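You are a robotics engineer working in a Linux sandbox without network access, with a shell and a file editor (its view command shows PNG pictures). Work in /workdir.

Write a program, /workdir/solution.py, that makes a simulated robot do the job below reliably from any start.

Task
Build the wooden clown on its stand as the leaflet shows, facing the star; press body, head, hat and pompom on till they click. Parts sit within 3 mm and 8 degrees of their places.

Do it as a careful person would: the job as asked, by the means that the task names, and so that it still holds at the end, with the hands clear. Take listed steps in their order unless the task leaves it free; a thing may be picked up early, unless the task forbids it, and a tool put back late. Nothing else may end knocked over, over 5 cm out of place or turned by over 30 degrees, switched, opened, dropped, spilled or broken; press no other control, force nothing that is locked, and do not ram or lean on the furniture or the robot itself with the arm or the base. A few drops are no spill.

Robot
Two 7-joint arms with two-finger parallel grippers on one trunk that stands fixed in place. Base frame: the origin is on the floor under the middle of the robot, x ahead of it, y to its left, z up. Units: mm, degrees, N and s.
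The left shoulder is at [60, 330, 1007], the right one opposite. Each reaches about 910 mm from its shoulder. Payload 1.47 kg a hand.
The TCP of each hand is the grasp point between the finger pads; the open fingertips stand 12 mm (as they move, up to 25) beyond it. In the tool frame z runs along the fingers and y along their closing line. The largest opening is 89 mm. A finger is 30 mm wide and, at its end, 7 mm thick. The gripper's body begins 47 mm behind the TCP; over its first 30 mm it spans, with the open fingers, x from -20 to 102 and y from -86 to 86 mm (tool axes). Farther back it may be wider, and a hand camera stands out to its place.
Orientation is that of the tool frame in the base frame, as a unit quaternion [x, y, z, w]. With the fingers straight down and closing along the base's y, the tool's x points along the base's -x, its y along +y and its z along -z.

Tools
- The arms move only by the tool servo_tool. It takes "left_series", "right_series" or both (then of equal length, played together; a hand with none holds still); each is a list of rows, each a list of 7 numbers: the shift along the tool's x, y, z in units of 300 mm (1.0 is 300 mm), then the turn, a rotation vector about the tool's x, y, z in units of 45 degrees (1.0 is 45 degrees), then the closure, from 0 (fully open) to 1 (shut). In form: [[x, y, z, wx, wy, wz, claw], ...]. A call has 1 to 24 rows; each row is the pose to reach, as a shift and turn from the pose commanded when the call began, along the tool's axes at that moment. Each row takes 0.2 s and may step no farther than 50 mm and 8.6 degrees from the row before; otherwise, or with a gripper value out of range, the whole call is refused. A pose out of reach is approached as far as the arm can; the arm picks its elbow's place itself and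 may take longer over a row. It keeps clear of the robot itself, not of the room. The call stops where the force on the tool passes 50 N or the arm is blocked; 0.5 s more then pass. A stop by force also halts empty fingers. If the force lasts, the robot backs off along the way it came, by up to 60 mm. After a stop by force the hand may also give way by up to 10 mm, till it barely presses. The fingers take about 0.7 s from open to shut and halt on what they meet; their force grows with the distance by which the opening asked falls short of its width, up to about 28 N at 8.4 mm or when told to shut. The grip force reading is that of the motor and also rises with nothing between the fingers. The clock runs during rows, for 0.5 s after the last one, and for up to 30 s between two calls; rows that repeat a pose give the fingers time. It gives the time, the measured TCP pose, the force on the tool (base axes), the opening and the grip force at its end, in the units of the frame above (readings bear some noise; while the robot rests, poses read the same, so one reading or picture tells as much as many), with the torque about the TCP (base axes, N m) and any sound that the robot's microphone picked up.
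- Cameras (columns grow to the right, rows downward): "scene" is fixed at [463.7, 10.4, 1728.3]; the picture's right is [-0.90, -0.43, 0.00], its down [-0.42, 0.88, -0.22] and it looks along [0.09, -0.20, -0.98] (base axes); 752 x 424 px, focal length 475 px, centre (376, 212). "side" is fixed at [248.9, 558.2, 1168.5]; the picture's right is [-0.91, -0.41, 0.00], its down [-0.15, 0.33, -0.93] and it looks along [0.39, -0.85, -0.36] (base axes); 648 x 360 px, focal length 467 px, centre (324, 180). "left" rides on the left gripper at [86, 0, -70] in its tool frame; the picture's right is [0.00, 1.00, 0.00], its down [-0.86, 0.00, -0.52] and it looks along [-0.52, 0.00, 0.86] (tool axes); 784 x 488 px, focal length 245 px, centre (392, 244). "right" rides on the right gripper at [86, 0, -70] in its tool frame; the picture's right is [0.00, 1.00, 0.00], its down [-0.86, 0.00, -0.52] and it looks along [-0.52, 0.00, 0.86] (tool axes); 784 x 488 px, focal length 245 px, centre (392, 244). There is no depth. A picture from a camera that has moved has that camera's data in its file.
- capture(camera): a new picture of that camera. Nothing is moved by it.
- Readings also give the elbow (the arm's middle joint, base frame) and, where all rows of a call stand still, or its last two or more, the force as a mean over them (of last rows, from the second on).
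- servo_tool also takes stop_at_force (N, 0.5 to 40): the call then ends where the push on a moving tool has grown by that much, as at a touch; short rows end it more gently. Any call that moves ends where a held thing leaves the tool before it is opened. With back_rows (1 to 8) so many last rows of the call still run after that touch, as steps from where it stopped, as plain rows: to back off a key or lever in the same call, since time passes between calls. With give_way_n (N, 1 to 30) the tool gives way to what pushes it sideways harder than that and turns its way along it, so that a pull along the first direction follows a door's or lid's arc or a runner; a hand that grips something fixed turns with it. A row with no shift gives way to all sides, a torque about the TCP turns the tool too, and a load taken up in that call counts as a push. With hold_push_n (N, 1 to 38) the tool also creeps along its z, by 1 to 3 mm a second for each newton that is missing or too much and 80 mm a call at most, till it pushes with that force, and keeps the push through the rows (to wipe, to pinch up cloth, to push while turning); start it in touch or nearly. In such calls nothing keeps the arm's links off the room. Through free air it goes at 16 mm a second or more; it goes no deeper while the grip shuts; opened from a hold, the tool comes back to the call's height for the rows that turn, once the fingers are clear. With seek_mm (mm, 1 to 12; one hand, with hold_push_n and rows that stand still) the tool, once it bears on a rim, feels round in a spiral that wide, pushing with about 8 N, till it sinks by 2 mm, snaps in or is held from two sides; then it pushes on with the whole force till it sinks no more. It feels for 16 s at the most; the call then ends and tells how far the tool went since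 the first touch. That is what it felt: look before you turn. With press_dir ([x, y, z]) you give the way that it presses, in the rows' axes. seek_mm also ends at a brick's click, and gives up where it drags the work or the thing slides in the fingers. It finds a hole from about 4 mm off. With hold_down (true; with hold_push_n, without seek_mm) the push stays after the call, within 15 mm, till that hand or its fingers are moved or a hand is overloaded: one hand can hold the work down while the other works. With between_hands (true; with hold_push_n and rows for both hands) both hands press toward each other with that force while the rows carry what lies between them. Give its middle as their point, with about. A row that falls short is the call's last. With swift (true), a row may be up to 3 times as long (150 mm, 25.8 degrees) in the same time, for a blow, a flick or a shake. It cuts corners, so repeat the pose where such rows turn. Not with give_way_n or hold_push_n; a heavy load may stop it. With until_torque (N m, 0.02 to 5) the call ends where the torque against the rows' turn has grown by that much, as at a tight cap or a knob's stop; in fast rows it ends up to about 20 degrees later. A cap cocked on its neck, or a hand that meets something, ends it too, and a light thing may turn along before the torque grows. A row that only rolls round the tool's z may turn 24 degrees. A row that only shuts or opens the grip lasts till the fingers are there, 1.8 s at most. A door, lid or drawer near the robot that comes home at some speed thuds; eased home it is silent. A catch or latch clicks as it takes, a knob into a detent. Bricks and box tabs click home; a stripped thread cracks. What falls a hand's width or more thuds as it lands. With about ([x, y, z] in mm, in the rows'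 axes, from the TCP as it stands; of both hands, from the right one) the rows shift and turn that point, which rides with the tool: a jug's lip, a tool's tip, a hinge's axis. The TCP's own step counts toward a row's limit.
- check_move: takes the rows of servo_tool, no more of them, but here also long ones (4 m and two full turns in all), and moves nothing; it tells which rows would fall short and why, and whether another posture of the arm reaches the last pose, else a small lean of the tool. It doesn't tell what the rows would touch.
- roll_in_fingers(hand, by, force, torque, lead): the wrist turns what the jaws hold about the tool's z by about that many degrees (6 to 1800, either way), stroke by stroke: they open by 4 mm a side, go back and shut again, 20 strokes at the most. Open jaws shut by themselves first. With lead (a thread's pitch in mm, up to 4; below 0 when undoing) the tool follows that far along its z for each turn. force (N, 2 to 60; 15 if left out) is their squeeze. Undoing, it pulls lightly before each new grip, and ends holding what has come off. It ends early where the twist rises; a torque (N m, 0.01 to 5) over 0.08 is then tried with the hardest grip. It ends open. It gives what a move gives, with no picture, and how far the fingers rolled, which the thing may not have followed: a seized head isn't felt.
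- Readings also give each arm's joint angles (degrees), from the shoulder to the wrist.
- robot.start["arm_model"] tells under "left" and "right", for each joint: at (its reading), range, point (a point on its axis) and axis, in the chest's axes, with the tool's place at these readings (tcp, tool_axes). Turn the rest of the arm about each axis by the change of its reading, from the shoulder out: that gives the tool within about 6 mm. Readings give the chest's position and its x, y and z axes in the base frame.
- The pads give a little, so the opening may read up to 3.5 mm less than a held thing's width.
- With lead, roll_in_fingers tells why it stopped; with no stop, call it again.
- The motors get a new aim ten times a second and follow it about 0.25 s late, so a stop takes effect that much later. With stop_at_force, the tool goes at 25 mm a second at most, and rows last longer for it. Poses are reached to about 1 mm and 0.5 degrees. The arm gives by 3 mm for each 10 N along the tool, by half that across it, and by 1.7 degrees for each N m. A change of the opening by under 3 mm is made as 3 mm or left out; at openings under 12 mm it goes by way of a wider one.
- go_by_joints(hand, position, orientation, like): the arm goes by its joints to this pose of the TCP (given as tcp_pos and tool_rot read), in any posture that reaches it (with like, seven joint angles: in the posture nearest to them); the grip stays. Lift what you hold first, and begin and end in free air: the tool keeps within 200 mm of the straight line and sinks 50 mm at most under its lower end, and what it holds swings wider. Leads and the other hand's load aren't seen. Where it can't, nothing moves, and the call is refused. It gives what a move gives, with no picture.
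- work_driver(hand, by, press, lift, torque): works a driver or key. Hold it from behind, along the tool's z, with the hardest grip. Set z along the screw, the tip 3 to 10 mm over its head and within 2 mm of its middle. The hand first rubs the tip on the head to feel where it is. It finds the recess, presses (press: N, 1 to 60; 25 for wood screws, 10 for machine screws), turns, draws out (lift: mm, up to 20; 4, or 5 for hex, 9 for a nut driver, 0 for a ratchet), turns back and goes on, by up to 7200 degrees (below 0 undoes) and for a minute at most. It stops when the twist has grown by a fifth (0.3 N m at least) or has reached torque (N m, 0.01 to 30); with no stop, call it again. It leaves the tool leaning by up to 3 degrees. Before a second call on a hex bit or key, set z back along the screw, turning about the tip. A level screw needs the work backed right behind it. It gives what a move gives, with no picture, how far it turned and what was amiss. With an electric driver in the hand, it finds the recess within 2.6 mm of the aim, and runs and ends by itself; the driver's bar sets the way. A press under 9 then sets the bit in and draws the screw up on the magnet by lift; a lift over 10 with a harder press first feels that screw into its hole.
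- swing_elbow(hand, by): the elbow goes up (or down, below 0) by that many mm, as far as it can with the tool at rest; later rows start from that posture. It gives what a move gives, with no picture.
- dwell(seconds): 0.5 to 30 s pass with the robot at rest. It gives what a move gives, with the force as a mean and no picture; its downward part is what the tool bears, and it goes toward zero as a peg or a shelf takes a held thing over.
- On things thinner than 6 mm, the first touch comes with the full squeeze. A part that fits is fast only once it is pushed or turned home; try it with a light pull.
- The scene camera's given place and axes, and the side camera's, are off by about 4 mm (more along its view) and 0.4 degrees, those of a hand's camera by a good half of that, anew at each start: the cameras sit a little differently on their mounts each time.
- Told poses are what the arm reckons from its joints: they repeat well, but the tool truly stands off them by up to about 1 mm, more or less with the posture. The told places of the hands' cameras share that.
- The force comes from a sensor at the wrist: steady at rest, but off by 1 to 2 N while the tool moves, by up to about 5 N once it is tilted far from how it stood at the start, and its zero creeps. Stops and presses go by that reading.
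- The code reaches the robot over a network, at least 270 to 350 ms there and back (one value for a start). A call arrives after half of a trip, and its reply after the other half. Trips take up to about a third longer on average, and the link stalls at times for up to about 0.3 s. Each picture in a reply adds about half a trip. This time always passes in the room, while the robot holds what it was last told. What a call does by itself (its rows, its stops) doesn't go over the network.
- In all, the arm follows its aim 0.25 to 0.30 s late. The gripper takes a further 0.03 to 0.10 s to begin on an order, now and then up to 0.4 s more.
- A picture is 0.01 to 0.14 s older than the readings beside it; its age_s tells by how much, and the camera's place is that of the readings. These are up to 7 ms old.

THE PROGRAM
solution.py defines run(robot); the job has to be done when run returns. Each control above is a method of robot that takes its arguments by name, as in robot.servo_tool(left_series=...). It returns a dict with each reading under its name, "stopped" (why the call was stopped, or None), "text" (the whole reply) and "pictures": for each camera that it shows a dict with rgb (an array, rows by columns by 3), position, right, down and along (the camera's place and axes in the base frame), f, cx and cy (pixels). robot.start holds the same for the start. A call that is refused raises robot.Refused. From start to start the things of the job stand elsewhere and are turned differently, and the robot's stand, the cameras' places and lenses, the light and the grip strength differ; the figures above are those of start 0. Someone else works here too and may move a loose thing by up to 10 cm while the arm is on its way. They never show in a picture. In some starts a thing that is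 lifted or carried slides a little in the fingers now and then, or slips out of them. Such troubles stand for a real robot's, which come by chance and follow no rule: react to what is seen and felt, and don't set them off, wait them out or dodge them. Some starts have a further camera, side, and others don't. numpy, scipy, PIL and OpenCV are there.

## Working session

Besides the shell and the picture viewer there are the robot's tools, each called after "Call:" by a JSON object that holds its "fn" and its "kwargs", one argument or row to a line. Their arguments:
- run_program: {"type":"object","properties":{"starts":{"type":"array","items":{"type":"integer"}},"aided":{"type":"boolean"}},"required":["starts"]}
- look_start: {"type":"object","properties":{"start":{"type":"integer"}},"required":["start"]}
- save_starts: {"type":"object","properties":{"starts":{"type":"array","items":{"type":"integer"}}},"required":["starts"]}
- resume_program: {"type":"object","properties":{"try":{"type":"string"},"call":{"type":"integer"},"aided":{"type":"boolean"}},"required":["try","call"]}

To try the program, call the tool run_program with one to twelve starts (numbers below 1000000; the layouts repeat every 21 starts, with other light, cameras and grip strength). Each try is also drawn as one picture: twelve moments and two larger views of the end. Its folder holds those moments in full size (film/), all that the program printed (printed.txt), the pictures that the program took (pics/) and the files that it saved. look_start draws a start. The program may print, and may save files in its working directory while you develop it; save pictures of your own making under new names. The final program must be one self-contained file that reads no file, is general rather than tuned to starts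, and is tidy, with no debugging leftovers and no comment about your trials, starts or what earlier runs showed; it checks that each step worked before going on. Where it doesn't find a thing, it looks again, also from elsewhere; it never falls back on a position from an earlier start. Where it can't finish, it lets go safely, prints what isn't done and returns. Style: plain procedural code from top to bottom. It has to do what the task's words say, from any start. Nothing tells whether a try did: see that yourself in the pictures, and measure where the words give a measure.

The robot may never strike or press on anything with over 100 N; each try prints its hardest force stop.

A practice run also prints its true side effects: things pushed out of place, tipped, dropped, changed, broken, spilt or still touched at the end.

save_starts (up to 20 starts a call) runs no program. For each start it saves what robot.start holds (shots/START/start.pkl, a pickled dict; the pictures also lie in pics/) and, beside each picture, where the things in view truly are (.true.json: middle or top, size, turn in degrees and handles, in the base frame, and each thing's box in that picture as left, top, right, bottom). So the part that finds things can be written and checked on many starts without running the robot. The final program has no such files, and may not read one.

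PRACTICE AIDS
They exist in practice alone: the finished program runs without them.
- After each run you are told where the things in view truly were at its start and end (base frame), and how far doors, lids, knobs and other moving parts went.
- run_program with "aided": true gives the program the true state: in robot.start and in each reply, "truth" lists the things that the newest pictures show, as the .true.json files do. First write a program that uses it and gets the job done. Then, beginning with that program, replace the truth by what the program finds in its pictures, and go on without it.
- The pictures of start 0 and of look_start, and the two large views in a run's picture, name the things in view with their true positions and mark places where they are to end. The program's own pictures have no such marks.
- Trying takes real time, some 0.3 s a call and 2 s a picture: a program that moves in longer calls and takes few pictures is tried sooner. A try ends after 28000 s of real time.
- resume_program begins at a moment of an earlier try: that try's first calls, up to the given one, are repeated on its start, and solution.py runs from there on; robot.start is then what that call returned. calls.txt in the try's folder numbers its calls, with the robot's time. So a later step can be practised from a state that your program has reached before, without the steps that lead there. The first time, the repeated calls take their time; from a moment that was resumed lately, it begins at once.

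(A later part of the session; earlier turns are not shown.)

```bash
cd /workdir; cat src/b_shapes*.py; cat src/a_log.py; cat dev.py; cat mkexp.py; cat ed.py
```

```text
# ---------------------------------------------------------------- shapes

TABLE, WHITE, DARK, RED, BLUE, YELLOW, WOOD, GREEN = range(8)
HOLE = ()
MODELS = {}
RACK_HOLES = (82, 10, -75)       # along the rack; the balloon comes in the first
# What is firm in the pleated and the fuzzy parts, as (radius, height) rings.
CORES = dict(frill=[(12.9, 0), (12.9, 8)], ruff=[(26.5, 0), (26.5, 8)], hair=[(22, 0), (22, 8)],
             pompom=[(4.8, 0), (8.5, 5.3), (8.4, 8), (6.7, 13), (2.5, 15.8)])
SPINS = dict(arm=(WOOD, frame(8 * UP, turn('Y', 90))),      # nearly round parts: the colour of the marks that show
             head=(RED, frame()))                           # how they are turned, and a frame with z along their axis


def solid(colours, corners, weight=1.0, rough=0.25):
    """A convex piece of a model.  Its outline, true to about rough mm, counts in a fit with some weight."""
    corners = np.asarray(corners, float)
    hull = ConvexHull(corners)
    middle = (corners.min(0) + corners.max(0)) / 2
    return dict(colours=colours, corners=corners, weight=weight, rough=rough, faces=corners[hull.simplices],
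                normals=hull.equations[:, :3], planes=np.unique(hull.equations.round(5), axis=0),
                middle=middle, radius=length(corners - middle).max())


def lathe(colours, rings, at=(0, 0, 0), axis='z', weight=1.0, rough=0.25, depth=1.0, boxy=2.0):
    """A turned piece from (radius, height) rings; depth and boxy flatten and square its section."""
    count = 32 if colours and WOOD not in colours else 16
    angles = np.arange(count) * 2 * np.pi / count
    section = np.stack([np.cos(angles), np.sin(angles)], 1)
    section = np.sign(section) * np.abs(section) ** (2 / boxy) * [1, depth]
    corners = np.concatenate([np.c_[section * r, np.full(count, z)] for r, z in rings])
    order = {'z': [0, 1, 2], 'x': [2, 0, 1], 'y': [1, 2, 0]}[axis]
    return solid(colours, corners[:, order] + at, weight, rough)


def ball(colours, radius, at, stretch=1.0, **looks):
    angles = np.radians(np.linspace(-80, 80, 7))
    return lathe(colours, [(radius * np.cos(a), stretch * radius * np.sin(a)) for a in angles], at, **looks)


def peg(radius, low, high, at=(0, 0, 0)):
    """A wooden pin with a chamfered end at high."""
    chamfer = np.sign(high - low)
    return lathe((WOOD,), [(radius, low), (radius, high - chamfer), (radius - 1, high)], at, weight=2.0)


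def hole(radius, at, weight=2.0):
    return lathe(HOLE, [(radius, -0.15), (radius, 0.15)], at, weight=weight)


def cheek(azimuth):
    disc = lathe((RED,), [(3, -22.4), (2.6, -23.3)], (0, 0, 15.2), 'y')['corners']
    return solid((RED,), disc @ turn('Z', azimuth), 0.0, 0.7)


def block(colours, low, high, weight=1.0):
    """A piece between two rectangles, each given as (x0, x1, y0, y1, z)."""
    return solid(colours, [(x, y, s[4]) for s in (low, high) for x in s[:2] for y in s[2:4]], weight)


def bands(rings, cuts):
    """Blue and yellow stripes that meet at some of the rings."""
    return [lathe(((BLUE,), (YELLOW,))[i % 2], rings[low:high + 1], weight=0.7)
            for i, (low, high) in enumerate(zip(cuts, cuts[1:]))]
def part_pieces():
    """Every part has its origin where it is seated, z up and its front towards -y."""
    return dict(
        stand=[block((DARK,), (-55.7, 55.7, -41.7, 41.7, 0), (-55.7, 55.7, -41.7, 41.7, 13.8), 0.5),
               peg(3, 13.8, 73.1, (-15, 0, 0)), peg(3, 13.8, 73.1, (15, 0, 0)),
               lathe((YELLOW,), [(5.5, 13.8), (5.5, 14.1)], (0, -32.7, 0), rough=1.2),
               hole(2.7, (41.9, 28.1, 13.8), 0.5)],
        rack=[block((WOOD,), (-95, 95, -21.8, 21.8, 0), (-95, 95, -21.8, 21.8, 16))]
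        + [hole(3.1, (x, 0, 16)) for x in RACK_HOLES[1:]],
        shoe=[lathe((RED,), [(9.8, 0), (10.3, 3), (10.4, 9), (9.2, 12.3)]),
              lathe((RED,), [(9.2, 0), (11.1, 2.4), (11.7, 5.1), (11.1, 7.8), (9.1, 10.3), (6.2, 12.1), (2.5, 13.1)],
                    (0, -18.8, 0)),
              lathe((RED,), [(3, -2.9), (6.4, -1.8), (9.2, 0)], (0, -18.8, 0), rough=0.5),
              block((RED,), (-9.3, 9.3, -19, 0, 0.9), (-9.3, 9.3, -19, 0, 8.1)),
              hole(3.5, (0, 0, 12.3)), hole(3.5, (0, 0, 0))],
        frill=[lathe((WHITE, BLUE), [(4, 0), (13.2, 1.3), (13.2, 6.7), (4, 8)], rough=1.0),
               hole(3.2, (0, 0, 8), 4.0), hole(3.2, (0, 0, 0), 4.0)],
        bead=bands([(8.9, 0), (11.1, 3.2), (12.3, 6.8), (12.8, 10.1), (12.8, 13.7), (12.3, 17),
                    (11.1, 20.6), (8.9, 23.8)], range(8)) + [hole(3.6, (0, 0, z)) for z in (0, 23.8)],
        body=[lathe((BLUE,), [(23.4, 0), (27.7, 3), (29.1, 10), (29.3, 18), (28.5, 29), (25.8, 39), (24.6, 39.9)],
                    depth=0.64, boxy=2.6),
              lathe((BLUE,), [(8.4, 39.9), (8.4, 52.8)]), peg(4, 52.8, 74.9)]
        + [ball((YELLOW,), 3.6, (0, y, z), rough=0.7) for y, z in ((-19.5, 11), (-19, 22), (-17.5, 33))]
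        + [hole(3.4, (x, 0, 0)) for x in (-15, 15)] + [hole(3.1, (x, 0, 39.9)) for x in (-19, 19)],
        arm=[ball((YELLOW,), 7.8, (0, 0, 8)),
             lathe((YELLOW,), [(5.3, 5), (6.4, 12), (7.2, 20), (5.9, 30.1)], (0, 0, 8), 'x'),
             lathe((WHITE,), [(6.7, 30.1), (6.7, 32.8)], (0, 0, 8), 'x', rough=0.45),
             ball((WHITE,), 5.4, (39, 0, 8), 1.3, axis='x'), ball((WHITE,), 2.1, (37.1, 0, 14.5)),
             peg(3, 1, -9.1)],
        ruff=[lathe((WHITE, BLUE), [(4, 0), (26.5, 1.2), (26.5, 6.8), (4, 8)], rough=1.0),
              hole(4.3, (0, 0, 8), 4.0), hole(4.3, (0, 0, 0), 4.0)],
        head=[lathe((WHITE,), [(12.3, 0), (16.1, 3), (19.9, 7.5), (22.4, 13), (23.3, 18), (23.3, 22), (22.5, 26),
                               (20.5, 31), (16.9, 36), (11.8, 39.9)]),
              ball((RED,), 4.4, (0, -24.4, 16.8), weight=2.0), peg(2.9, 39.9, 58.7), hole(4.5, (0, 0, 0)),
              cheek(-49.6), cheek(49.6)],
        hair=[lathe((RED,), [(23.1, 0), (26.3, 2), (26.7, 5), (26.1, 7.5), (4, 7.9)], rough=1.2),
              hole(3.4, (0, 0, 8), 5.0), hole(3.4, (0, 0, 0), 5.0)],
        hat=bands([(14.5, 0), (14.6, 3), (14.5, 7.6), (12.2, 12.4), (10.2, 16.7), (7.8, 21.4), (5.6, 25.9)],
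                  (0, 2, 3, 4, 5, 6)) + [peg(2.5, 25.9, 32.3), hole(3.1, (0, 0, 0))],
        pompom=[lathe((WHITE, DARK), [(4.9, 0), (6.9, 2), (7.9, 4)], rough=0.3), hole(2.5, (0, 0, 0)),
                lathe((WHITE, DARK), [(7.9, 4), (9.2, 7.5), (8.5, 12), (6.2, 15), (2, 17.2)], rough=0.6)],
        balloon=[lathe((GREEN,), [(3, 82), (7.4, 86.6), (11.5, 93.6), (13.4, 100.6), (12.4, 107.6), (8.6, 113),
                                  (3, 115.4)]),
                 peg(2.4, 82, 0)])
def surface(pieces, spacing):
    """Points over the outside of some pieces, with their normals and the index of their piece."""
    rng = np.random.default_rng(0)
    found = []
    for index, piece in enumerate(pieces):
        faces = piece['faces']
        areas = length(np.cross(faces[:, 1] - faces[:, 0], faces[:, 2] - faces[:, 0])) / 2
        count = int(np.ceil(areas.sum() / spacing ** 2))
        face = np.searchsorted(np.cumsum(areas), (np.arange(count) + 0.5) / count * areas.sum())
        points = (rng.dirichlet([1, 1, 1], count)[:, :, None] * faces[face]).sum(1)
        normals = piece['normals'][face]
        outside = distance_to(pieces[:index] + pieces[index + 1:], points + 0.1 * normals) > 0
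        found.append((points[outside], normals[outside], np.full(outside.sum(), index)))
    return [np.concatenate(column) for column in zip(*found)]


def distance_to(pieces, points):
    """How far points (... x 3) are from the nearest piece, at least; below zero inside."""
    nearest = np.full(points.shape[:-1], np.inf, np.float32)
    flat = points.reshape(-1, 3).T.astype(np.float32)
    for piece in pieces:
        planes = piece['planes'].astype(np.float32)
        nearest = np.minimum(nearest, (planes[:, :3] @ flat + planes[:, 3:]).max(0).reshape(nearest.shape))
    return nearest


def thin_out(points, spacing):
    """The indices of one point in each cell of a grid."""
    cells = np.floor(points / spacing).astype(np.int64) @ [1, 1 << 20, 1 << 40]
    return np.unique(cells, return_index=True)[1]


def resting_turns(hull, centre):
    """Orientations in which a body with this hull and centre of mass comes to rest on a table."""
    rng = np.random.default_rng(0)
    downs = unit(rng.normal(size=(200, 3)))
    for spread in np.geomspace(0.1, 0.005, 30):
        tries = unit(downs[:, None] + spread * rng.normal(size=(1, 12, 3)) * (np.arange(12) > 0)[:, None])
        downs = tries[np.arange(len(downs)), (tries @ (hull - centre).T).max(2).argmin(1)]
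    return swing_between(downs, -UP)


def build_models():
    for kind, pieces in part_pieces().items():
        points, normals, owner = surface(pieces, 0.8)
        core = [piece for piece in pieces if piece['colours'] and piece['rough'] < 0.5]
        core += [lathe((WHITE,), CORES[kind])] if kind in CORES else []
        corners, skin = np.concatenate([piece['corners'] for piece in core]), surface(core, 0.8)[0]
        middle, hull = skin.mean(0), corners[ConvexHull(corners).vertices]
        probes, weights = [], []
        for index, piece in enumerate(pieces):
            own = np.random.default_rng(0).permutation(np.flatnonzero(owner == index))
            if len(own):
                chosen = own[thin_out(points[own] / (len(own) ** 0.33 * 0.8) + 0.5 * normals[own], 1)]
                probes += list(chosen)
                weights += [len(own) ** 0.6 / len(chosen)] * len(chosen)
        MODELS[kind] = dict(pieces=pieces, middle=middle, radius=length(corners - middle).max(), hull=hull,
                            core=core, points=skin[thin_out(skin, 2.2)], rests=resting_turns(hull, middle),
                            probes=points[probes], normals=normals[probes], weights=np.array(weights) / sum(weights),
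                            colours=np.array([(*pieces[i]['colours'], DARK)[0] for i in owner[probes]]))
        if kind in SPINS:
            marks = np.flatnonzero([SPINS[kind][0] in pieces[i]['colours'] for i in owner])
            marks = np.random.default_rng(0).permutation(marks)[:60]
            MODELS[kind].update(marks=points[marks], facings=normals[marks])
        MODELS[kind]['box'] = (corners.min(0) + corners.max(0)) / 2  # DEV


def fingertip(opening):
    """How far the fingertips stand beyond the TCP; they swing forward as they shut."""
    return np.sqrt(55 ** 2 - (np.asarray(opening) / 2 - 9) ** 2) - 30.04


def hand_pieces(opening):
    """The gripper in the tool frame: the pads first, then the rest of the fingers, body and camera."""
    opening = round(float(opening) * 2) / 2
    if ('hand', opening) not in MODELS:
        y, z = opening / 2, fingertip(opening)
        finger = [((-15.2, 15.2, y, y + 6.8, z), (-15.5, 15.5, y, y + 7.2, z - 38)),
                  ((-10, 10, y + 6, y + 13.5, z - 11), (-11, 11, y + 2, y + 17, z - 40)),
                  ((-13, 13, y + 1, y + 18, z - 38), (-13, 13, y + 6, y + 34, z - 62)),
                  ((-8, 8, y + 18, y + 42, z - 56), (-8, 8, 30, y + 36, -100)),
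                  ((-13, 13, y + 4, y + 18, z - 48), (-13, 13, 12, 28, -76))]
        pieces = [solid((DARK,), block(HOLE, *ends)['corners'] * [1, side, 1]) for ends in finger for side in (1, -1)]
        MODELS['hand', opening] = pieces + [
            block((WHITE,), (-19, 19, -42, 42, -47), (-38, 38, -52, 52, -110)),
            block((WHITE,), (-38, 38, -52, 52, -110), (-42, 42, -42, 42, -160)),
            block((DARK,), (-55, -25, -16, 16, -78), (-55, -25, -16, 16, -125)),
            block((DARK,), (72, 104, -16, 16, -62), (76, 116, -16, 16, -100)),
            block((DARK,), (76, 100, -7, 7, -88), (30, 52, -7, 7, -140))]
    return MODELS['hand', opening]
import json, time, pickle  # DEV
from PIL import Image  # DEV
np.set_printoptions(precision=1, suppress=True, linewidth=220)  # DEV
DEV = dict(count=0, tag='', t0=time.time())  # DEV
def log(*words): print('[%.0f|%.0f]' % (LINK.get('time', 0), time.process_time()), *words, flush=True, file=DEV.get('out') or DEV.setdefault('out', open('log.txt', 'w')))  # DEV
def remarks(reply): return ' | '.join(l for l in reply['text'].split('\n') if not l.startswith(('left_', 'right_', 'chest', 'time', 'truth')))[:400]  # DEV
def keep(picture, shot):  # DEV
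    DEV['count'] += 1  # DEV
    picture['name'] = name = 'p%03d' % DEV['count']  # DEV
    DEV['truth'] = shot.get('truth')  # DEV
    Image.fromarray(picture['raw']).save(name + '.png', compress_level=1)  # DEV
    state = dict(hand=picture['hand'], told=picture['told'], pose=picture['pose'], f=picture['f'], centre=picture['centre'], truth=shot.get('truth'), tag=DEV['tag'], time=LINK['time'],  # DEV
                 arms={h: {k: ARMS[h].get(k) for k in ('pose', 'opening', 'joints', 'mount', 'table', 'grip')} for h in HANDS},  # DEV
                 things=[{k: v for k, v in t.items() if k in ('kind', 'pose', 'seat', 'lost', 'fallen', 'inspected', 'clicked', 'score', 'fault', 'misses')} for t in THINGS], room={k: v for k, v in ROOM.items() if k != 'clutter'}, loads={h: next((i for i, t in enumerate(THINGS) if t is ARMS[h]['load']), None) for h in HANDS})  # DEV
    pickle.dump(state, open(name + '.pkl', 'wb'))  # DEV
    log('picture', name, picture['hand'], DEV['tag'])  # DEV
KIND = {'doll stand': 'stand', 'clown shoe': 'shoe', 'ankle frill': 'frill', 'striped leg bead': 'bead', 'clown body': 'body', 'clown arm': 'arm', 'neck ruff': 'ruff', 'clown head': 'head', 'yarn hair ring': 'hair', 'clown hat': 'hat', 'pompom': 'pompom', 'wooden balloon': 'balloon'}  # DEV
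def true_of(thing):  # DEV
    here = apply(thing['pose'], MODELS[thing['kind']]['box'][None])[0]  # DEV
    return min([t for t in DEV.get('truth') or [] if KIND.get(t['name']) == thing['kind']], key=lambda t: length(here - t['centre']), default=None), here  # DEV
def truth_error(thing):  # DEV
    t, here = true_of(thing)  # DEV
    if t is None: return ''  # DEV
    return '<err %s tilt %.0f/%.0f yaw %.0f>' % (here - t['centre'], angle_between(thing['pose'][:3, 2], UP), t['tilt'], 0 if thing['kind'] in ROUND else (heading(thing['pose'][:3, 0]) - t['yaw'] + 180) % 360 - 180)  # DEV
def true_seat(thing):  # DEV
    t, s = true_of(thing)[0], true_of(the('stand'))[0]  # DEV
    if t is None or s is None: return ''  # DEV
    return '%s size %s tilt %s yaw %.0f' % ((np.array(t['centre']) - np.r_[s['centre'][:2], 740]) @ turn('Z', s['yaw']), t['size'], t['tilt'], (t['yaw'] - s['yaw'] + 180) % 360 - 180)  # DEV
import sys,glob,json,pickle,time,os
for m in sorted(glob.glob('/workdir/src/*.py')): exec(compile(open(m).read(),m,'exec'))
from PIL import Image
DEV['out']=sys.stdout
np.set_printoptions(precision=2,suppress=True,linewidth=220)
KIND={'doll stand':'stand','clown shoe':'shoe','ankle frill':'frill','striped leg bead':'bead','clown body':'body','clown arm':'arm','neck ruff':'ruff','clown head':'head','yarn hair ring':'hair','clown hat':'hat','pompom':'pompom','wooden balloon':'balloon'}
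build_models(); build_colour_table(); ROOM['top']=740.
def sheet(ims,cols,out='/tmp/a.png'):
    h,w=ims[0].shape[:2]
    W=np.zeros((h*((len(ims)+cols-1)//cols),w*cols,3),np.uint8)
    for k,i in enumerate(ims): W[(k//cols)*h:(k//cols+1)*h,(k%cols)*w:(k%cols+1)*w]=i
    Image.fromarray(W).save(out)
def show(pic,things,around=(),half=None,size=360,ctr=None,label=''):
    P=centre_of(things[0]) if ctr is None else ctr
    half=half or MODELS[things[0]['kind']]['radius']*1.25+3
    uv,d=project(pic,P); r=half*pic['f']/d; k=size/2/r
    A=np.array([[1/k,0,uv[0]-r-.5+.5/k],[0,1/k,uv[1]-r-.5+.5/k]])
    im=np.clip(cv2.warpAffine(pic['rgb']*[1.05,1.15,1.2],A,(size,size),flags=cv2.INTER_CUBIC|cv2.WARP_INVERSE_MAP),0,255).astype(np.uint8)
    for t in things:
        line=outline(pic,MODELS[t['kind']]['pieces'],t['pose'],bodies_in(pic,[o for o in [*things,*around] if o is not t]))
        if line is None: continue
        off,fitn=find_edges(pic,line,2)
        for p,n,o,f in zip(line['pixels'],line['normals'],off*line['coarse'],fitn):
            a=(p-uv+r)*k; b=(p+n*o-uv+r)*k
            cv2.circle(im,(int(a[0]),int(a[1])),1,(255,0,255),-1)
            if f>0.12: cv2.line(im,(int(a[0]),int(a[1])),(int(b[0]),int(b[1])),(0,255,0),1)
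    if label: cv2.putText(im,label,(3,14),0,0.45,(0,0,0),3); cv2.putText(im,label,(3,14),0,0.45,(255,255,255),1)
    return im
def classes(pic):
    pal=np.array([(90,120,140),(255,255,255),(20,20,20),(255,0,0),(0,60,255),(255,255,0),(200,130,60),(0,220,100)],float)
    P=MODELS['colours'][pic['index']]
    im=P@pal+(1-P.sum(2,keepdims=True))*[255,0,255]
    im[~pic['clear']]*=0.6
    return im.clip(0,255).astype(np.uint8)
def oldpic(f,h='right',corr=None,table=None):
    c=json.load(open(f.replace('.png','.json')))
    T=frame(c['position'],Rotation.from_matrix(np.array([c['right'],c['down'],c['along']]).T).as_matrix())
    hands=[]
    for k in HANDS:
        tool=T@invert(CAMERA_MOUNT) if k==h else frame(c[k+'_tcp_pos'],Rotation.from_quat(c[k+'_tool_rot']).as_matrix())
        hands.append((hand_pieces(c[k+'_width'])[:10 if k==h else 99],tool))
    p=dict(raw=np.array(Image.open(f).convert('RGB')),pose=T if corr is None else T@corr,f=c['f'],centre=np.array([c['cx'],c['cy']],float),hand=h,hands=hands,doubt=0.4,truth=c.get('truth',[]),name=f)
    develop(p,table_colour([p]) if table is None else table)
    return p
def loadpic(f,table=None):
    s=pickle.load(open(f.replace('.png','.pkl'),'rb'))
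    p=dict(raw=np.array(Image.open(f.replace('.pkl','.png')).convert('RGB')),told=s['told'],pose=s['pose'],f=s['f'],centre=s['centre'],hand=s['hand'],doubt=0.4,truth=s['truth'],name=f,state=s,
      hands=[(hand_pieces(s['arms'][h]['opening'])[:10 if h==s['hand'] else None],s['arms'][h]['pose']) for h in HANDS])
    if table is None: table=s['arms'][s['hand']]['table']
    if table is not None: develop(p,table)
    return p
def loadsurvey(run,cal=True):
    n=int(run.split('start')[-1])%21
    load_arms(pickle.load(open(f'/workdir/shots/{n%20}/start.pkl','rb')))
    ps=[loadpic(f) for f in sorted(glob.glob(f'/workdir/runs/{run}/p0*.png'))[:12]]
    ROOM.update(top=740.0, front=490.0, wall=-480.0, leaflet=([0],[845.0]), clutter=np.zeros((0, 3)))
    for h in HANDS: ARMS[h]['table']=table_colour([p for p in ps if p['hand']==h])
    for p in ps: develop(p,ARMS[p['hand']]['table'])
    for h in HANDS: ARMS[h]['mount']=np.eye(4)
    for p in ps: p['pose']=p['told']
    if cal:
        fit(ps,[],[],reaches=(16,10,6,3,2),calibrate=True)
        measure_room(ps)
    truth={}
    for p in ps:
        for t in p['truth'] or []: truth[(t['name'],tuple(t['centre']))]=t
    return ps,[dict(t,kind=KIND[t['name']]) for t in truth.values() if t['name'] in KIND]
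RUNS=['007_start2','007_start13','008_start7','008_start8','008_start10','008_start11','008_start14']
def mvec(h): return np.r_[ARMS[h]['mount'][:3,3],to_vector(ARMS[h]['mount'][:3,:3])]
def truepose(t,sign=1):
    R=turn('ZX',t['yaw'],sign*t['tilt']); k=t['kind']
    return frame(np.array(t['centre'])-R@MODELS[k]['box'],R)
def load12(run,pat):
    ps=[]
    for f in sorted(glob.glob(f'/workdir/runs/{run}_start12/{pat}.png')):
        p=oldpic(f,table=TABLE12); p['told']=p['pose']; p['pose']=p['told']@ARMS['right']['mount']
        p['truth']=[dict(t,kind=KIND[t['name']]) for t in p['truth'] if t['name'] in KIND]
        ps.append(p)
    return ps
def init12():
    global TABLE12
    load_arms(pickle.load(open('/workdir/shots/12/start.pkl','rb')))
    TABLE12=table_colour([oldpic(f) for f in glob.glob('/workdir/runs/004_start12/*_0.png')])
    ps=load12('004','*_0')[:8]
    fit(ps,[],[],reaches=(16,10,6,3,2),calibrate=True)
def loadclose(run):
    """survey + close pictures, things from truth; returns list of scenes (pictures, thing, around)"""
    ps,tr=loadsurvey(run)
    things=[dict(kind=t['kind'],pose=truepose(t),truth=t) for t in tr]
    for f in sorted(glob.glob(f'/workdir/runs/{run}/p0*.png'))[12:]:
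        p=loadpic(f); p['pose']=p['told']@ARMS[p['hand']]['mount']; ps.append(p)
    for t in things:
        t['pics']=[p for p in ps if any(x['name']==t['truth']['name'] and x['centre']==t['truth']['centre'] for x in p['truth']) and within(p,project(p,centre_of(t))[0],10) and project(p,centre_of(t))[1]<230]
        t['pics'].sort(key=lambda p:(p['state']['tag']!=t['kind'],project(p,centre_of(t))[1]))
    return ps,things
def boxc(t): return apply(t['pose'],MODELS[t['kind']]['box'][None])[0]
def restore(run,name):
    """state at a picture"""
    n=int(run.split('start')[-1])%21
    load_arms(pickle.load(open(f'/workdir/shots/{n%20}/start.pkl','rb')))
    s=pickle.load(open(f'/workdir/runs/{run}/{name}.pkl','rb'))
    ROOM.update(s['room'],clutter=np.zeros((0,3))); THINGS[:]=[dict(t) for t in s['things']]
    for h in HANDS:
        ARMS[h].update({k:v for k,v in s['arms'][h].items() if v is not None}); ARMS[h]['parked']=inverse(h,PARKING[h])[0][0]
        ARMS[h]['load']=None if s['loads'][h] is None else THINGS[s['loads'][h]]
        ARMS[h].setdefault('width',ARMS[h]['opening'])
    DEV['truth']=s['truth']
    return s
def pics(run,*ns): return [loadpic(f'/workdir/runs/{run}/p{n:03d}.png') for n in ns]
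def restore_room(run,name):
    s=restore(run,name); ROOM.update(pickle.load(open(f'/workdir/rooms/{run}.pkl','rb'))['room']); return s
def room_map(scale=1.6,extra=()):
    im=np.full((int(480*scale),int(1000*scale),3),255,np.uint8)
    def px(p): return np.c_[(400-p[:,1])*scale,(920-p[:,0])*scale].astype(int)
    def dots(p,c):
        for (u,v),cc in zip(px(p),np.broadcast_to(c,(len(p),3))): cv2.circle(im,(u,v),2,tuple(map(int,cc)),-1)
    c=ROOM['clutter']; c=c[np.argsort(c[:,2])]; dots(c,np.c_[np.clip((c[:,2]-740)*2.2,0,255),0*c[:,2]+120,255-np.clip((c[:,2]-740)*2.2,0,255)])
    dots(points_of(known_things()),(0,0,0))
    ys=np.arange(-600,400,2.); dots(np.c_[np.interp(ys,*ROOM['leaflet']),ys],(0,200,0))
    for p,c in extra: dots(p,c)
    return im
"""mkexp.py body.py run:pic ... : builds solution.py = src + embedded states + body (which defines experiment())"""
import sys,pickle,base64,zlib,subprocess
states=[]
for a in sys.argv[2:]:
    run,p=a.split(':'); s=pickle.load(open(f'/workdir/runs/{run}/p{int(p):03d}.pkl','rb'))
    def plain(x):
        import numpy as np
        if isinstance(x,np.ndarray): return ('nd',x.tolist())
        if isinstance(x,dict): return {k:plain(v) for k,v in x.items()}
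        if isinstance(x,(list,tuple)): return [plain(v) for v in x]
        if isinstance(x,np.generic): return x.item()
        return x
    st=pickle.load(open('/workdir/shots/%d/start.pkl'%(int(run.split('start')[1])%21%20),'rb'))
    s['start']={k:v for k,v in st.items() if k in('arm_model','chest position')}
    states.append(plain(s))
blob=base64.b64encode(zlib.compress(pickle.dumps(states,2))).decode()
open('/tmp/exp_tail.py','w').write('''
import base64, zlib
def unplain(x):
    if isinstance(x, tuple): return np.array(x[1])
    if isinstance(x, dict): return {k: unplain(v) for k, v in x.items()}
    if isinstance(x, list): return [unplain(v) for v in x]
    return x
STATES = unplain(pickle.loads(zlib.decompress(base64.b64decode(%r))))
def run(robot):
    LINK['robot'] = robot
    build_models(); build_colour_table()
    now = robot.dwell(seconds=0.5)
    s = min(STATES, key=lambda s: abs(s['time'] - now['time']))
    load_arms(dict(now, **{'arm_model': robot.start.get('arm_model') or s['start']['arm_model'], 'chest position': now.get('chest position', s['start']['chest position'])}))
    ROOM.update(s['room'], clutter=np.zeros((0, 3))); THINGS[:] = s['things']
    for h in HANDS:
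        ARMS[h].update({k: v for k, v in s['arms'][h].items() if v is not None and k in ('mount', 'table', 'grip')})
        ARMS[h].update(parked=inverse(h, PARKING[h])[0][0], load=None if s['loads'][h] is None else THINGS[s['loads'][h]], width=ARMS[h]['opening'], since=0, settled=ARMS[h].get('grip'))
        ARMS[h]['claw'] = 1.0 if ARMS[h]['load'] else 1 - ARMS[h]['opening'] / FULL_OPENING
        ARMS[h]['claw'] = float(np.clip(ARMS[h]['claw'], 0, 1))
    experiment()
'''%blob+open(sys.argv[1]).read())
subprocess.run(['./py','build.py','/tmp/exp_tail.py'])
def sub(f,old,new,n=1):
    p='/workdir/src/'+f+'.py'; s=open(p).read()
    assert s.count(old)>=1,('missing',f,old[:70])
    assert n==0 or s.count(old)==n,('count',s.count(old),f,old[:70])
    open(p,'w').write(s.replace(old,new))
def func(f,name,new):
    """replace a whole top-level function (new may hold several, or be empty)"""
    import re
    p='/workdir/src/'+f+'.py'; s=open(p).read()
    m=re.search(r'^def %s\(.*?(?=\n\n\n|\Z)'%name,s,re.S|re.M); assert m,name
    new=new.strip('\n')
    s=s[:m.start()]+new+s[m.end():] if new else s[:m.start()]+s[m.end():].lstrip('\n')
    open(p,'w').write(s.rstrip('\n')+'\n')
```

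```bash
cd /workdir; cat src/d_arms.py
```

```text
# ---------------------------------------------------------------- arms

JOINT_LOW = np.array([-165, -105, -165, 30, -165, -75, -168.0])
JOINT_HIGH = np.array([165, 108, 165, 170, 165, 140, 168.0])
LINK_RADII = np.array([65, 65, 68, 62, 62, 58, 52, 46, 42, 48, 56, 54, 56, 48, 46.0])
RAISES = ((18, 0, 0), (40, 0, 0), (65, 0, 0), (95, 0, 0), (0, 0, 60), (40, 50, 0), (150, 30, 0), (90, 90, 0),
          (30, 0, 130))       # ways of rising from a pose: up, towards the shoulder, and back along the fingers
EMPTY = 1.5            # fingers that shut further than this hold nothing


class Setback(Exception):
    """A step did not work as planned and has to be planned anew."""


class NoWay(Setback):
    """An arm was not moved, as no free way was found for it."""


def take_readings(reply):
    for hand in HANDS:
        ARMS[hand].update(
            pose=frame(reply[hand + '_tcp_pos'], Rotation.from_quat(reply[hand + '_tool_rot']).as_matrix()),
            joints=np.array(reply[hand + '_joint angles']), opening=reply[hand + '_width'],
            force=np.array(reply[hand + '_force']))
    LINK['time'] = reply['time']  # DEV
    heard = reply.get('text', '').partition('heard:')[2].partition('\n')[0]
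    if heard: log('HEARD', heard)  # DEV
    LINK['clicks'] = LINK.get('clicks', 0) + ('snap' in heard or 'click' in heard)
    return reply


def load_arms(start):
    chest = np.array(start['chest position'])
    for hand in HANDS:
        model = start['arm_model'][hand]
        axes = unit(np.array(model['axis'], float))
        tool = Rotation.from_matrix(np.array(model['tool_axes']).T).as_matrix()
        ARMS[hand] = dict(zero=np.array(model['at']), axes=axes, pivots=np.array(model['point']) + chest,
                          skews=np.array([np.cross(np.eye(3), axis) for axis in axes]),
                          tool=frame(np.array(model['tcp']) + chest, tool),
                          claw=0.0, mount=np.eye(4), load=None, trail=[], barred=[])
    take_readings(start)


def forward(hand, joints):
    """Tool poses for rows of joint angles, with a point on each joint's axis and that axis."""
    arm = ARMS[hand]
    angles = np.radians(np.atleast_2d(joints) - arm['zero'])[..., None, None]
    rotation, shift = np.tile(np.eye(3), (len(angles), 1, 1)), 0
    pivots, axes = [], []
    for i, skew in enumerate(arm['skews']):
        pivots.append(rotation @ arm['pivots'][i] + shift)
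        axes.append(rotation @ arm['axes'][i])
        rotation = rotation @ (np.eye(3) + np.sin(angles[:, i]) * skew + (1 - np.cos(angles[:, i])) * (skew @ skew))
        shift = pivots[-1] - rotation @ arm['pivots'][i]
    return frame(shift, rotation) @ arm['tool'], np.stack(pivots, 1), np.stack(axes, 1)


def inverse(hand, poses, seed=None, rounds=30):
    """Joint angles for tool poses, and which are reached.  The elbow is kept upright and off the wall."""
    poses = poses.reshape(-1, 4, 4)
    joints = np.tile([0.0, 30, 0, 80, 0, 45, 0], (len(poses), 1))
    if seed is None:
        side = 1 if hand == 'right' else -1
        joints[:, 0] = side * heading(poses[:, :3, 3] - 200 * poses[:, :3, 2] - ARMS[hand]['pivots'][0])
        rest = np.swapaxes(forward(hand, joints)[0][:, :3, :3], 1, 2) @ poses[:, :3, :3]
        roll = np.arctan2(rest[:, 1, 0] - rest[:, 0, 1], rest[:, 0, 0] + rest[:, 1, 1])
        joints[:, 6] = np.clip(side * np.degrees(roll), -165, 165)
    else:
        joints[:] = seed
    for step in range(rounds):
        now, pivots, axes = forward(hand, joints)
        error = np.c_[(poses[:, :3, 3] - now[:, :3, 3]) / 250,
                      np.radians(to_vector(poses[:, :3, :3] @ np.swapaxes(now[:, :3, :3], 1, 2)))]
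        columns = np.concatenate([np.cross(axes, now[:, None, :3, 3] - pivots) / 250, axes], 2)
        jacobian = np.swapaxes(columns, 1, 2)
        early = step < rounds - 6
        pull = -np.radians(joints) * [0, 0, 0.3, 0, 0.09, 0, 0] * (early and seed is None)
        if early and hand == 'right':
            forearm = pivots[:, 3] + 40 * axes[:, 4] - 72 * axes[:, 3]
            inward = np.cross(axes[:, :3], forearm[:, None] - pivots[:, :3])[..., 1]
            pull[:, :3] += inward * np.maximum(0, ROOM['wall'] + 135 - forearm[:, 1:2]) / 50000
        damped = jacobian @ columns + np.eye(6) * (0.01 if early else 1e-4)
        change = columns @ np.linalg.solve(damped, error[..., None] - jacobian @ pull[..., None])
        change = np.degrees(change[..., 0] + pull)
        change *= np.minimum(1, 20 / (np.abs(change).max(1, keepdims=True) + 1e-9))
        joints = np.clip(joints + change, JOINT_LOW, JOINT_HIGH)
    now = forward(hand, joints)[0]
    return joints, (length(poses[:, :3, 3] - now[:, :3, 3]) < 1) & (np.abs(poses - now)[:, :3, :3].max((1, 2)) < 0.006)


def strain(joints):
    """Grows from nothing as postures near a joint's limit, a straight arm or a wrist bent far back."""
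    slack = np.minimum(joints - JOINT_LOW, JOINT_HIGH - joints)
    return (np.maximum(0, 1 - slack / 20) ** 2).sum(-1) + (np.maximum(0, -35 - joints[..., 5]) / 20) ** 2


def link_balls(hand, joints):
    """Tool poses, and the centres of balls (with LINK_RADII) that cover the arm."""
    poses, pivots, axes = forward(hand, joints)
    side = 1 if hand == 'left' else -1
    shoulder, elbow, wrist = pivots[:, 1], pivots[:, 3], pivots[:, 4]
    upper, fore, elbow_out, wrist_out = (side * axes[:, i] * sign for i, sign in ((2, -1), (4, -1), (3, 1), (5, 1)))
    flange, knuckle = (poses[:, :3, 3] - back * poses[:, :3, 2] for back in (150, 250))
    return poses, np.stack([
        shoulder + 130 * upper, shoulder + 215 * upper, elbow - 20 * elbow_out, elbow + 72 * elbow_out,
        wrist - 310 * fore + 55 * elbow_out, wrist - 245 * fore + 20 * elbow_out, wrist - 180 * fore,
        wrist - 120 * fore + 55 * wrist_out, wrist - 60 * fore + 80 * wrist_out, wrist + 70 * wrist_out,
        wrist - 15 * wrist_out, (wrist + knuckle) / 2, knuckle, (knuckle + flange) / 2, flange], 1)


def edge_gap(points, lean=0.0):
    """How far points are from the side wall and from the foot of the leaflets, or from their leaning face."""
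    ahead = np.interp(points[..., 1], *ROOM['leaflet']) - points[..., 0]
    return np.minimum(points[..., 1] - ROOM['wall'], 0.96 * ahead + lean * (points[..., 2] - ROOM['top']))


def room_gap(points):
    """How far points are from the table top, the side wall and the leaflets."""
    return np.minimum(points[..., 2] - ROOM['top'], edge_gap(points, 0.28))


def trunk_gap(points):
    """How far points are from the robot's trunk, which lies between, behind and below the shoulders."""
    mirrored = np.stack([points[..., 0], np.abs(points[..., 1]), points[..., 2]], -1)
    return length(np.maximum(mirrored - ARMS['left']['pivots'][1], 0)) - 75


def hand_points(opening):
    opening = round(opening)
    if ('skin', opening) not in MODELS:
        pieces = hand_pieces(opening)
        MODELS['skin', opening] = np.concatenate([surface(pieces[:6], 4)[0], surface(pieces[6:], 9)[0]]
                                                 + [piece['corners'] for piece in pieces])
    return MODELS['skin', opening]


def hand_gap(poses, opening, points, most=60.0, webbed=False):
    """How far a hand at each of these poses stays from some points, up to most.

    A webbed hand also fills the space through which its fingers shut.
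    """
    gaps, pieces = np.full(len(poses), float(most)), hand_pieces(opening)
    pieces = pieces[:10:2] + pieces[10:]
    if webbed:
        pieces.append(block((DARK,), (-15, 15, 0, 1 + opening / 2, -47), (-15, 15, 0, 1 + opening / 2, fingertip(18))))
    if not len(poses):
        return gaps
    spots = poses[:, :3, 3]
    points = points[((points > spots.min(0) - 180 - most) & (points < spots.max(0) + 180 + most)).all(1)]
    for start in range(0, len(poses) if len(points) else 0, 64):
        back = invert(poses[start:start + 64]).astype(np.float32)
        x, y, z = np.swapaxes(back[:, :3, :3] @ points.T.astype(np.float32) + back[:, :3, 3:], 0, 1)
        y = np.abs(y)
        near = (z < 26 + most) & (z > -160 - most) & (y < opening / 2 + 48 + most) & (np.abs(x - 30) < 88 + most)
        near &= (z < -45 + most) | ((np.abs(x) < 19 + most) & (y < opening / 2 + 42 + most))
        owner = start + np.nonzero(near)[0]
        np.minimum.at(gaps, owner, distance_to(pieces, np.c_[x[near], y[near], z[near]]))
    return gaps


def points_of(things, spacing=None):
    points = np.concatenate([apply(thing['pose'], MODELS[thing['kind']]['points']) for thing in things]
                            + [np.zeros((0, 3))])
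    return points if spacing is None else points[thin_out(points, spacing)]


def known_things(*but):
    return [thing for thing in THINGS if not thing.get('lost') and all(thing is not other for other in but)]


def standing_things():
    return [thing for thing in known_things() if all(thing is not ARMS[hand]['load'] for hand in HANDS)]


def arm_gaps(hand, joints, obstacles, other_joints=None):
    """How far an arm's links, short of the hand, stay from the room, the trunk, some points and the other arm."""
    poses, balls = link_balls(hand, joints)
    gaps = np.minimum((room_gap(balls) - LINK_RADII).min(1), (trunk_gap(balls) - LINK_RADII)[:, 2:].min(1))
    high = obstacles[obstacles[:, 2] > balls[..., 2].min() - 120]
    if len(high):
        nearest = KDTree(high[thin_out(high, 12)]).query(balls[:, 6:], distance_upper_bound=130)[0]
        gaps = np.minimum(gaps, (nearest - LINK_RADII[6:]).min(1))
    if other_joints is not None:
        other_poses, others = link_balls(OTHER[hand], other_joints)
        apart = length(balls[:, :, None] - others[:, None]) - LINK_RADII[:, None] - LINK_RADII
        gaps = np.minimum(gaps, apart.min((1, 2)))
        for tools, links in ((poses, others), (other_poses, balls)):
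            for back, radius in ((0, 35), (70, 60)):
                apart = length(backed(tools, back)[:, None, :3, 3] - links) - LINK_RADII - radius
                gaps = np.minimum(gaps, apart[:, :-2].min(1))
    return gaps


def free_gaps(hand, joints, obstacles, other_joints=None):
    """How far an arm, its hand and its load stay from everything, the other arm included."""
    arm, other = ARMS[hand], ARMS[OTHER[hand]]
    other_joints = other['joints'] if other_joints is None else other_joints
    other_pose, other_balls = link_balls(OTHER[hand], other_joints)
    beside = [obstacles, apply(other_pose[0], hand_points(other['opening']))]
    if other['load'] is not None:
        beside.append(apply(other_pose[0] @ other['grip'], MODELS[other['load']['kind']]['points'][::4]))
    beside = np.concatenate(beside)
    poses = forward(hand, joints)[0]
    corners = np.concatenate([piece['corners'] for piece in hand_pieces(arm['opening'])])
    gaps = np.minimum(arm_gaps(hand, joints, beside, other_joints), hand_gap(poses, arm['opening'], beside, 40, True))
    if arm['load'] is not None:
        model = MODELS[arm['load']['kind']]
        corners = np.concatenate([corners, apply(arm['grip'], model['hull'][thin_out(model['hull'], 8)])])
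        for i, local in enumerate(apply(invert(poses @ arm['grip']), beside)):
            near = local[length(local - model['middle']) < model['radius'] + 30]
            gaps[i] = (distance_to(model['core'], near) - 3).min(initial=gaps[i])
    corners = apply(poses, corners)
    gaps = np.minimum(gaps, (length(corners[:, :, None] - other_balls[0]) - LINK_RADII).min((1, 2)))
    return np.minimum(gaps, room_gap(corners).min(1))


def all_obstacles():
    return np.concatenate([points_of(standing_things(), 6), ROOM['clutter']])


def leg_is_free(hand, start, end, obstacles, room):
    """Whether the straight way between two postures keeps clear, with the hand ahead and a load over the table."""
    arm = ARMS[hand]
    way = np.linspace(start, end, int(np.abs(end - start).max() / 3) + 3)
    ahead = forward(hand, way)[0][:, 0, 3]
    if ahead.min() < min(320 if arm['load'] is None else ROOM['front'] + 30, ahead[0], ahead[-1]) - 15:
        return False
    if any(np.abs(way - barred).max(1).min() < min(8, np.abs(start - barred).max()) for barred in arm['barred'][-4:]):
        return False
    ends = free_gaps(hand, way[[0, -1]], obstacles)
    needed = np.min([np.minimum(room, ends[i] - 2 + 0.4 * np.abs(way - way[i]).max(1)) for i in (0, -1)], 0)
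    coarse = np.arange(len(way)) % 4 == 2
    return all((free_gaps(hand, way[some], obstacles) >= needed[some]).all()
               for some in (coarse, ~coarse) if some.any())


def way_out(hand, joints):
    """The end of a short, straight way that takes a hand from a tight spot to where it may safely swing about."""
    obstacles, steps = all_obstacles(), np.arange(8, 73, 8)
    gap = free_gaps(hand, joints[None], obstacles)[0]
    if gap > 17:
        return joints
    pose = forward(hand, joints)[0][0]
    back, inward = -pose[:3, 2], unit((ARMS[hand]['pivots'][0] - pose[:3, 3]) * [1, 1, 0])
    ways = unit(np.r_[[back, UP, back + UP, inward, inward + UP], back + RNG.normal(0, 0.5, (7, 3))])
    postures, reached = inverse(hand, shifted(pose, ways[:, None] * steps[:, None]), joints, 9)
    gaps = np.where(reached, free_gaps(hand, postures, obstacles), -np.inf).reshape(len(ways), -1)
    worth = np.minimum(gaps, 22) - steps / 16 - np.arange(len(ways))[:, None] / 6
    worth[np.minimum.accumulate(gaps, 1) < min(gap - 1, 8)] = -np.inf
    return postures[worth.argmax()] if worth.max() > gap else joints


def get_clear(hand):
    arm = ARMS[hand]
    posture = way_out(hand, arm['joints'])
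    if posture is not arm['joints']:
        glide(hand, forward(hand, posture)[0], 12)


def waypoints(hand, ends, obstacles, room, count):
    """Free postures for a way between two ends: raised from them, passed lately, and at random towards parking."""
    arm = ARMS[hand]
    poses = forward(hand, ends)[0]
    back = unit(arm['pivots'][0] - poses[:, :3, 3]) * [1, 1, 0]
    raised = [shifted(backed(poses, retreat), rise * UP + draw * back) for rise, draw, retreat in RAISES]
    raised, reached = inverse(hand, np.array(raised), np.tile(ends, (len(RAISES), 1)), 14)
    enough = np.tile(np.minimum(room, free_gaps(hand, ends, obstacles)), len(RAISES))
    raised = raised[reached & (free_gaps(hand, raised, obstacles) >= enough)]
    strays = ends[0] + RNG.random((count, 1)) * (ends[1] - ends[0])
    strays += RNG.random((count, 1)) * (arm['parked'] - strays) * [1, 1, 1, 1, 0.5, 0.5, 0]
    strays += RNG.normal(0, 1, (count, 7)) * [10, 10, 8, 10, 20, 20, 20]
    others = np.clip([*arm['trail'][-8:], arm['parked'], *strays], JOINT_LOW + 3, JOINT_HIGH - 3)
    others = others[(forward(hand, others)[0][:, 0, 3] > 330) & (free_gaps(hand, others, obstacles) > 25)]
    return np.concatenate([raised, others])


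def route(hand, goal, patience, room=20):
    """Postures that lead the arm freely to a goal: the shortest way by waypoints, whose legs are checked as needed."""
    ends, obstacles = np.array([ARMS[hand]['joints'], goal]), all_obstacles()
    if leg_is_free(hand, *ends, obstacles, room):
        return [goal]
    nodes = np.concatenate([ends, waypoints(hand, ends, obstacles, room, min(patience, 200))])
    costs = length((nodes[:, None] - nodes) * [1, 1, 0.7, 1, 0.4, 0.5, 0.3])
    costs += costs ** 2 / 150 + 15
    risks = 30 * strain(nodes) + 20 * (np.abs(nodes[:, 5] + 13) < 9)      # a straight wrist may flip
    if ARMS[hand]['load'] is not None:       # a load is best carried low, and away from the table's edges
        ahead, _, height = (forward(hand, nodes)[0][:, :3, 3] - ROOM['top'] * UP).T
        risks += np.maximum(0, height - 80) / 3 + np.maximum(0, np.abs(ahead - 640) - 60) / 3
    costs += risks + risks[:, None]
    costs[0, 1] = costs[1, 0] = np.inf
    proven = np.zeros(costs.shape, bool)
    for _ in range(patience):
        onward = dijkstra(costs, indices=1, return_predecessors=True)[1]
        if onward[0] < 0:
            break
        way = [0]
        while way[-1] != 1:
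            way.append(onward[way[-1]])
        for a, b in sorted(zip(way, way[1:]), key=lambda leg: min(leg)):
            proven[a, b] = proven[b, a] = proven[a, b] or leg_is_free(hand, nodes[a], nodes[b], obstacles, room)
            if not proven[a, b]:
                costs[[a, b]] += 6 * ~proven[[a, b]]
                costs[a, b] = np.inf
                costs = np.maximum(costs, costs.T)
                break
        else:
            log('route', hand, 'by', way, 'of', len(nodes), 'tries', _)  # DEV
            return list(nodes[way[1:]])
    if patience > 200 and room > 12:
        return route(hand, goal, patience, 12)
    if patience > 200:
        ARMS[hand]['barred'] = []
    raise NoWay('no free way for the %s arm' % hand)


def hop_size(hand, start, end, most):
    """The share of a leg that go_by_joints can take at once, with the tool near its straight line."""
    hops = np.ceil(np.abs(end - start).max() / most + 1e-6)
    while hops < 10:
        spots = forward(hand, np.linspace(start, start + (end - start) / hops, 12))[0][:, :3, 3]
        if (length(spots - np.linspace(spots[0], spots[-1], 12)).max() < 110
                and spots[:, 2].min() > spots[[0, -1], 2].min() - 25):
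            break
        hops += 1
    return 1 / hops


def travel(hand, goal, patience=400):
    """Takes an arm to a posture through free air: by its joints, but straight out of and into tight spots."""
    arm, most, end = ARMS[hand], 100.0, goal
    if np.abs(arm['joints'] - end).max() < 5:
        return glide(hand, forward(hand, end)[0], 12)
    get_clear(hand)
    goal = way_out(hand, end)
    way = route(hand, goal, patience)
    arm['trail'] += [arm['joints'], *way[:-1]]
    for _ in range(60):
        share = hop_size(hand, arm['joints'], way[0], most)
        hop = share * (way[0] - arm['joints'])
        posture = arm['joints'] + hop
        pose = forward(hand, posture)[0][0]
        try:
            reply = take_readings(LINK['robot'].go_by_joints(
                hand=hand, position=pose[:3, 3].tolist(), like=posture.tolist(),
                orientation=Rotation.from_matrix(pose[:3, :3]).as_quat().tolist()))
            most = min(100.0, 1.3 * most)
        except LINK['robot'].Refused:
            log('refused', hand, arm['joints'], posture, 'other', ARMS[OTHER[hand]]['joints'])  # DEV
            if np.abs(hop).max() > 15:
                most = 0.6 * np.abs(hop).max()
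                continue
            reply = glide(hand, [pose], stop_at_force=10)
        log('hop', hand, pose[:3, 3], 'q', posture.round(), 'dq', (arm['joints'] - posture).round(), reply['stopped'])  # DEV
        if carry_loads(reply):
            continue
        if reply['stopped'] or length(arm['pose'][:3, 3] - pose[:3, 3]) > 15:
            log('STOPPED', remarks(reply), arm['pose'][:3, 3], pose[:3, 3])  # DEV
            arm['barred'].append(arm['joints'] + 6 * hop / np.abs(hop).max())
            raise Setback('the %s arm was stopped on its way' % hand)
        if np.abs(arm['joints'] - posture).max() > 40:
            way = route(hand, goal, patience)
        elif share == 1:
            way = way[1:]
            if not way and goal is not end:
                return glide(hand, forward(hand, end)[0], 12)
            if not way:
                return carry_loads(take_readings(LINK['robot'].dwell(seconds=0.5)))
    raise Setback('the %s arm does not arrive' % hand)


def carry_loads(reply):
    """Moves what the hands hold along with them and notices when it is gone; tells of a stop by false alarm."""
    alarm = 'left the tool' in (reply['stopped'] or '')
    if alarm:
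        take_readings(LINK['robot'].dwell(seconds=2))
    for hand in HANDS:
        arm = ARMS[hand]
        part = arm['load']
        if part is not None:
            part['pose'] = arm['pose'] @ arm['grip']
            if arm['opening'] < EMPTY:
                arm['load'] = None
                part.update(lost='seat' not in part, fallen=True, looked=False)
                raise Setback('the %s slipped out of the %s hand' % (part['kind'], hand))
    return alarm


def glide(hand, goals, stride=25.0, rest=0, resume=True, **options):
    """Moves the tool along straight lines through some poses, by at most stride mm a row."""
    arm = ARMS[hand]
    here, way = arm['pose'], []
    for goal in goals:
        shift, swing = goal[:3, 3] - here[:3, 3], to_vector(goal[:3, :3] @ here[:3, :3].T)
        count = int(max(1, np.ceil(length(shift) / stride), np.ceil(length(swing) / 5)))
        shares = np.arange(1, count + 1)[:, None] / count
        way += list(frame(here[:3, 3] + shares * shift, from_vector(shares * swing) @ here[:3, :3]))
        here = goal
    way += [here] * rest
    here = arm['pose']
    while way:
        steps = invert(here) @ np.array(way[:24])
        rows = np.c_[steps[:, :3, 3] / 300, to_vector(steps[:, :3, :3]) / 45, np.full(len(steps), arm['claw'])]
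        reply = take_readings(LINK['robot'].servo_tool(**{hand + '_series': rows.tolist()}, **options))
        here, way = way[:24][-1], way[24:]
        log('glide', hand, arm['pose'][:3, 3], 'err', arm['pose'][:3, 3] - here[:3, 3], 'F', arm['force'], 'w', arm['opening'], (reply['stopped'] or '')[:90])  # DEV
        if carry_loads(reply) and resume:
            return glide(hand, goals, stride, rest, False, **options)
        if reply['stopped']:
            break
    return reply


def set_opening(hand, opening):
    """Moves the fingers and waits for them; an opening of nothing grips with full force."""
    ARMS[hand]['claw'] = float(np.clip(1 - opening / FULL_OPENING, 0, 1))
    return glide(hand, [ARMS[hand]['pose']], rest=2)


def snapshot(hand):
    """A picture from a hand's camera, with the places of both hands in it."""
    arm = ARMS[hand]
    shot = LINK['robot'].capture(camera=hand)
    picture = picture_from(shot['pictures'][hand])
    arm['pose'] = picture['told'] @ invert(CAMERA_MOUNT)
    carry_loads(shot)
    hands = [(hand_pieces(ARMS[each]['opening'])[:10 if each == hand else None], ARMS[each]['pose']) for each in HANDS]
    picture.update(hand=hand, pose=picture['told'] @ arm['mount'], hands=hands)
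    if 'table' in arm:
        develop(picture, arm['table'])
    keep(picture, shot)  # DEV
    return picture


def picture_from(shot):
    axes = Rotation.from_matrix(np.array([shot['right'], shot['down'], shot['along']]).T).as_matrix()
    pose = frame(shot['position'], axes)
    return dict(raw=shot['rgb'], told=pose, pose=pose, f=shot['f'], centre=np.array([shot['cx'], shot['cy']], float),
                hand=None, hands=[])
```

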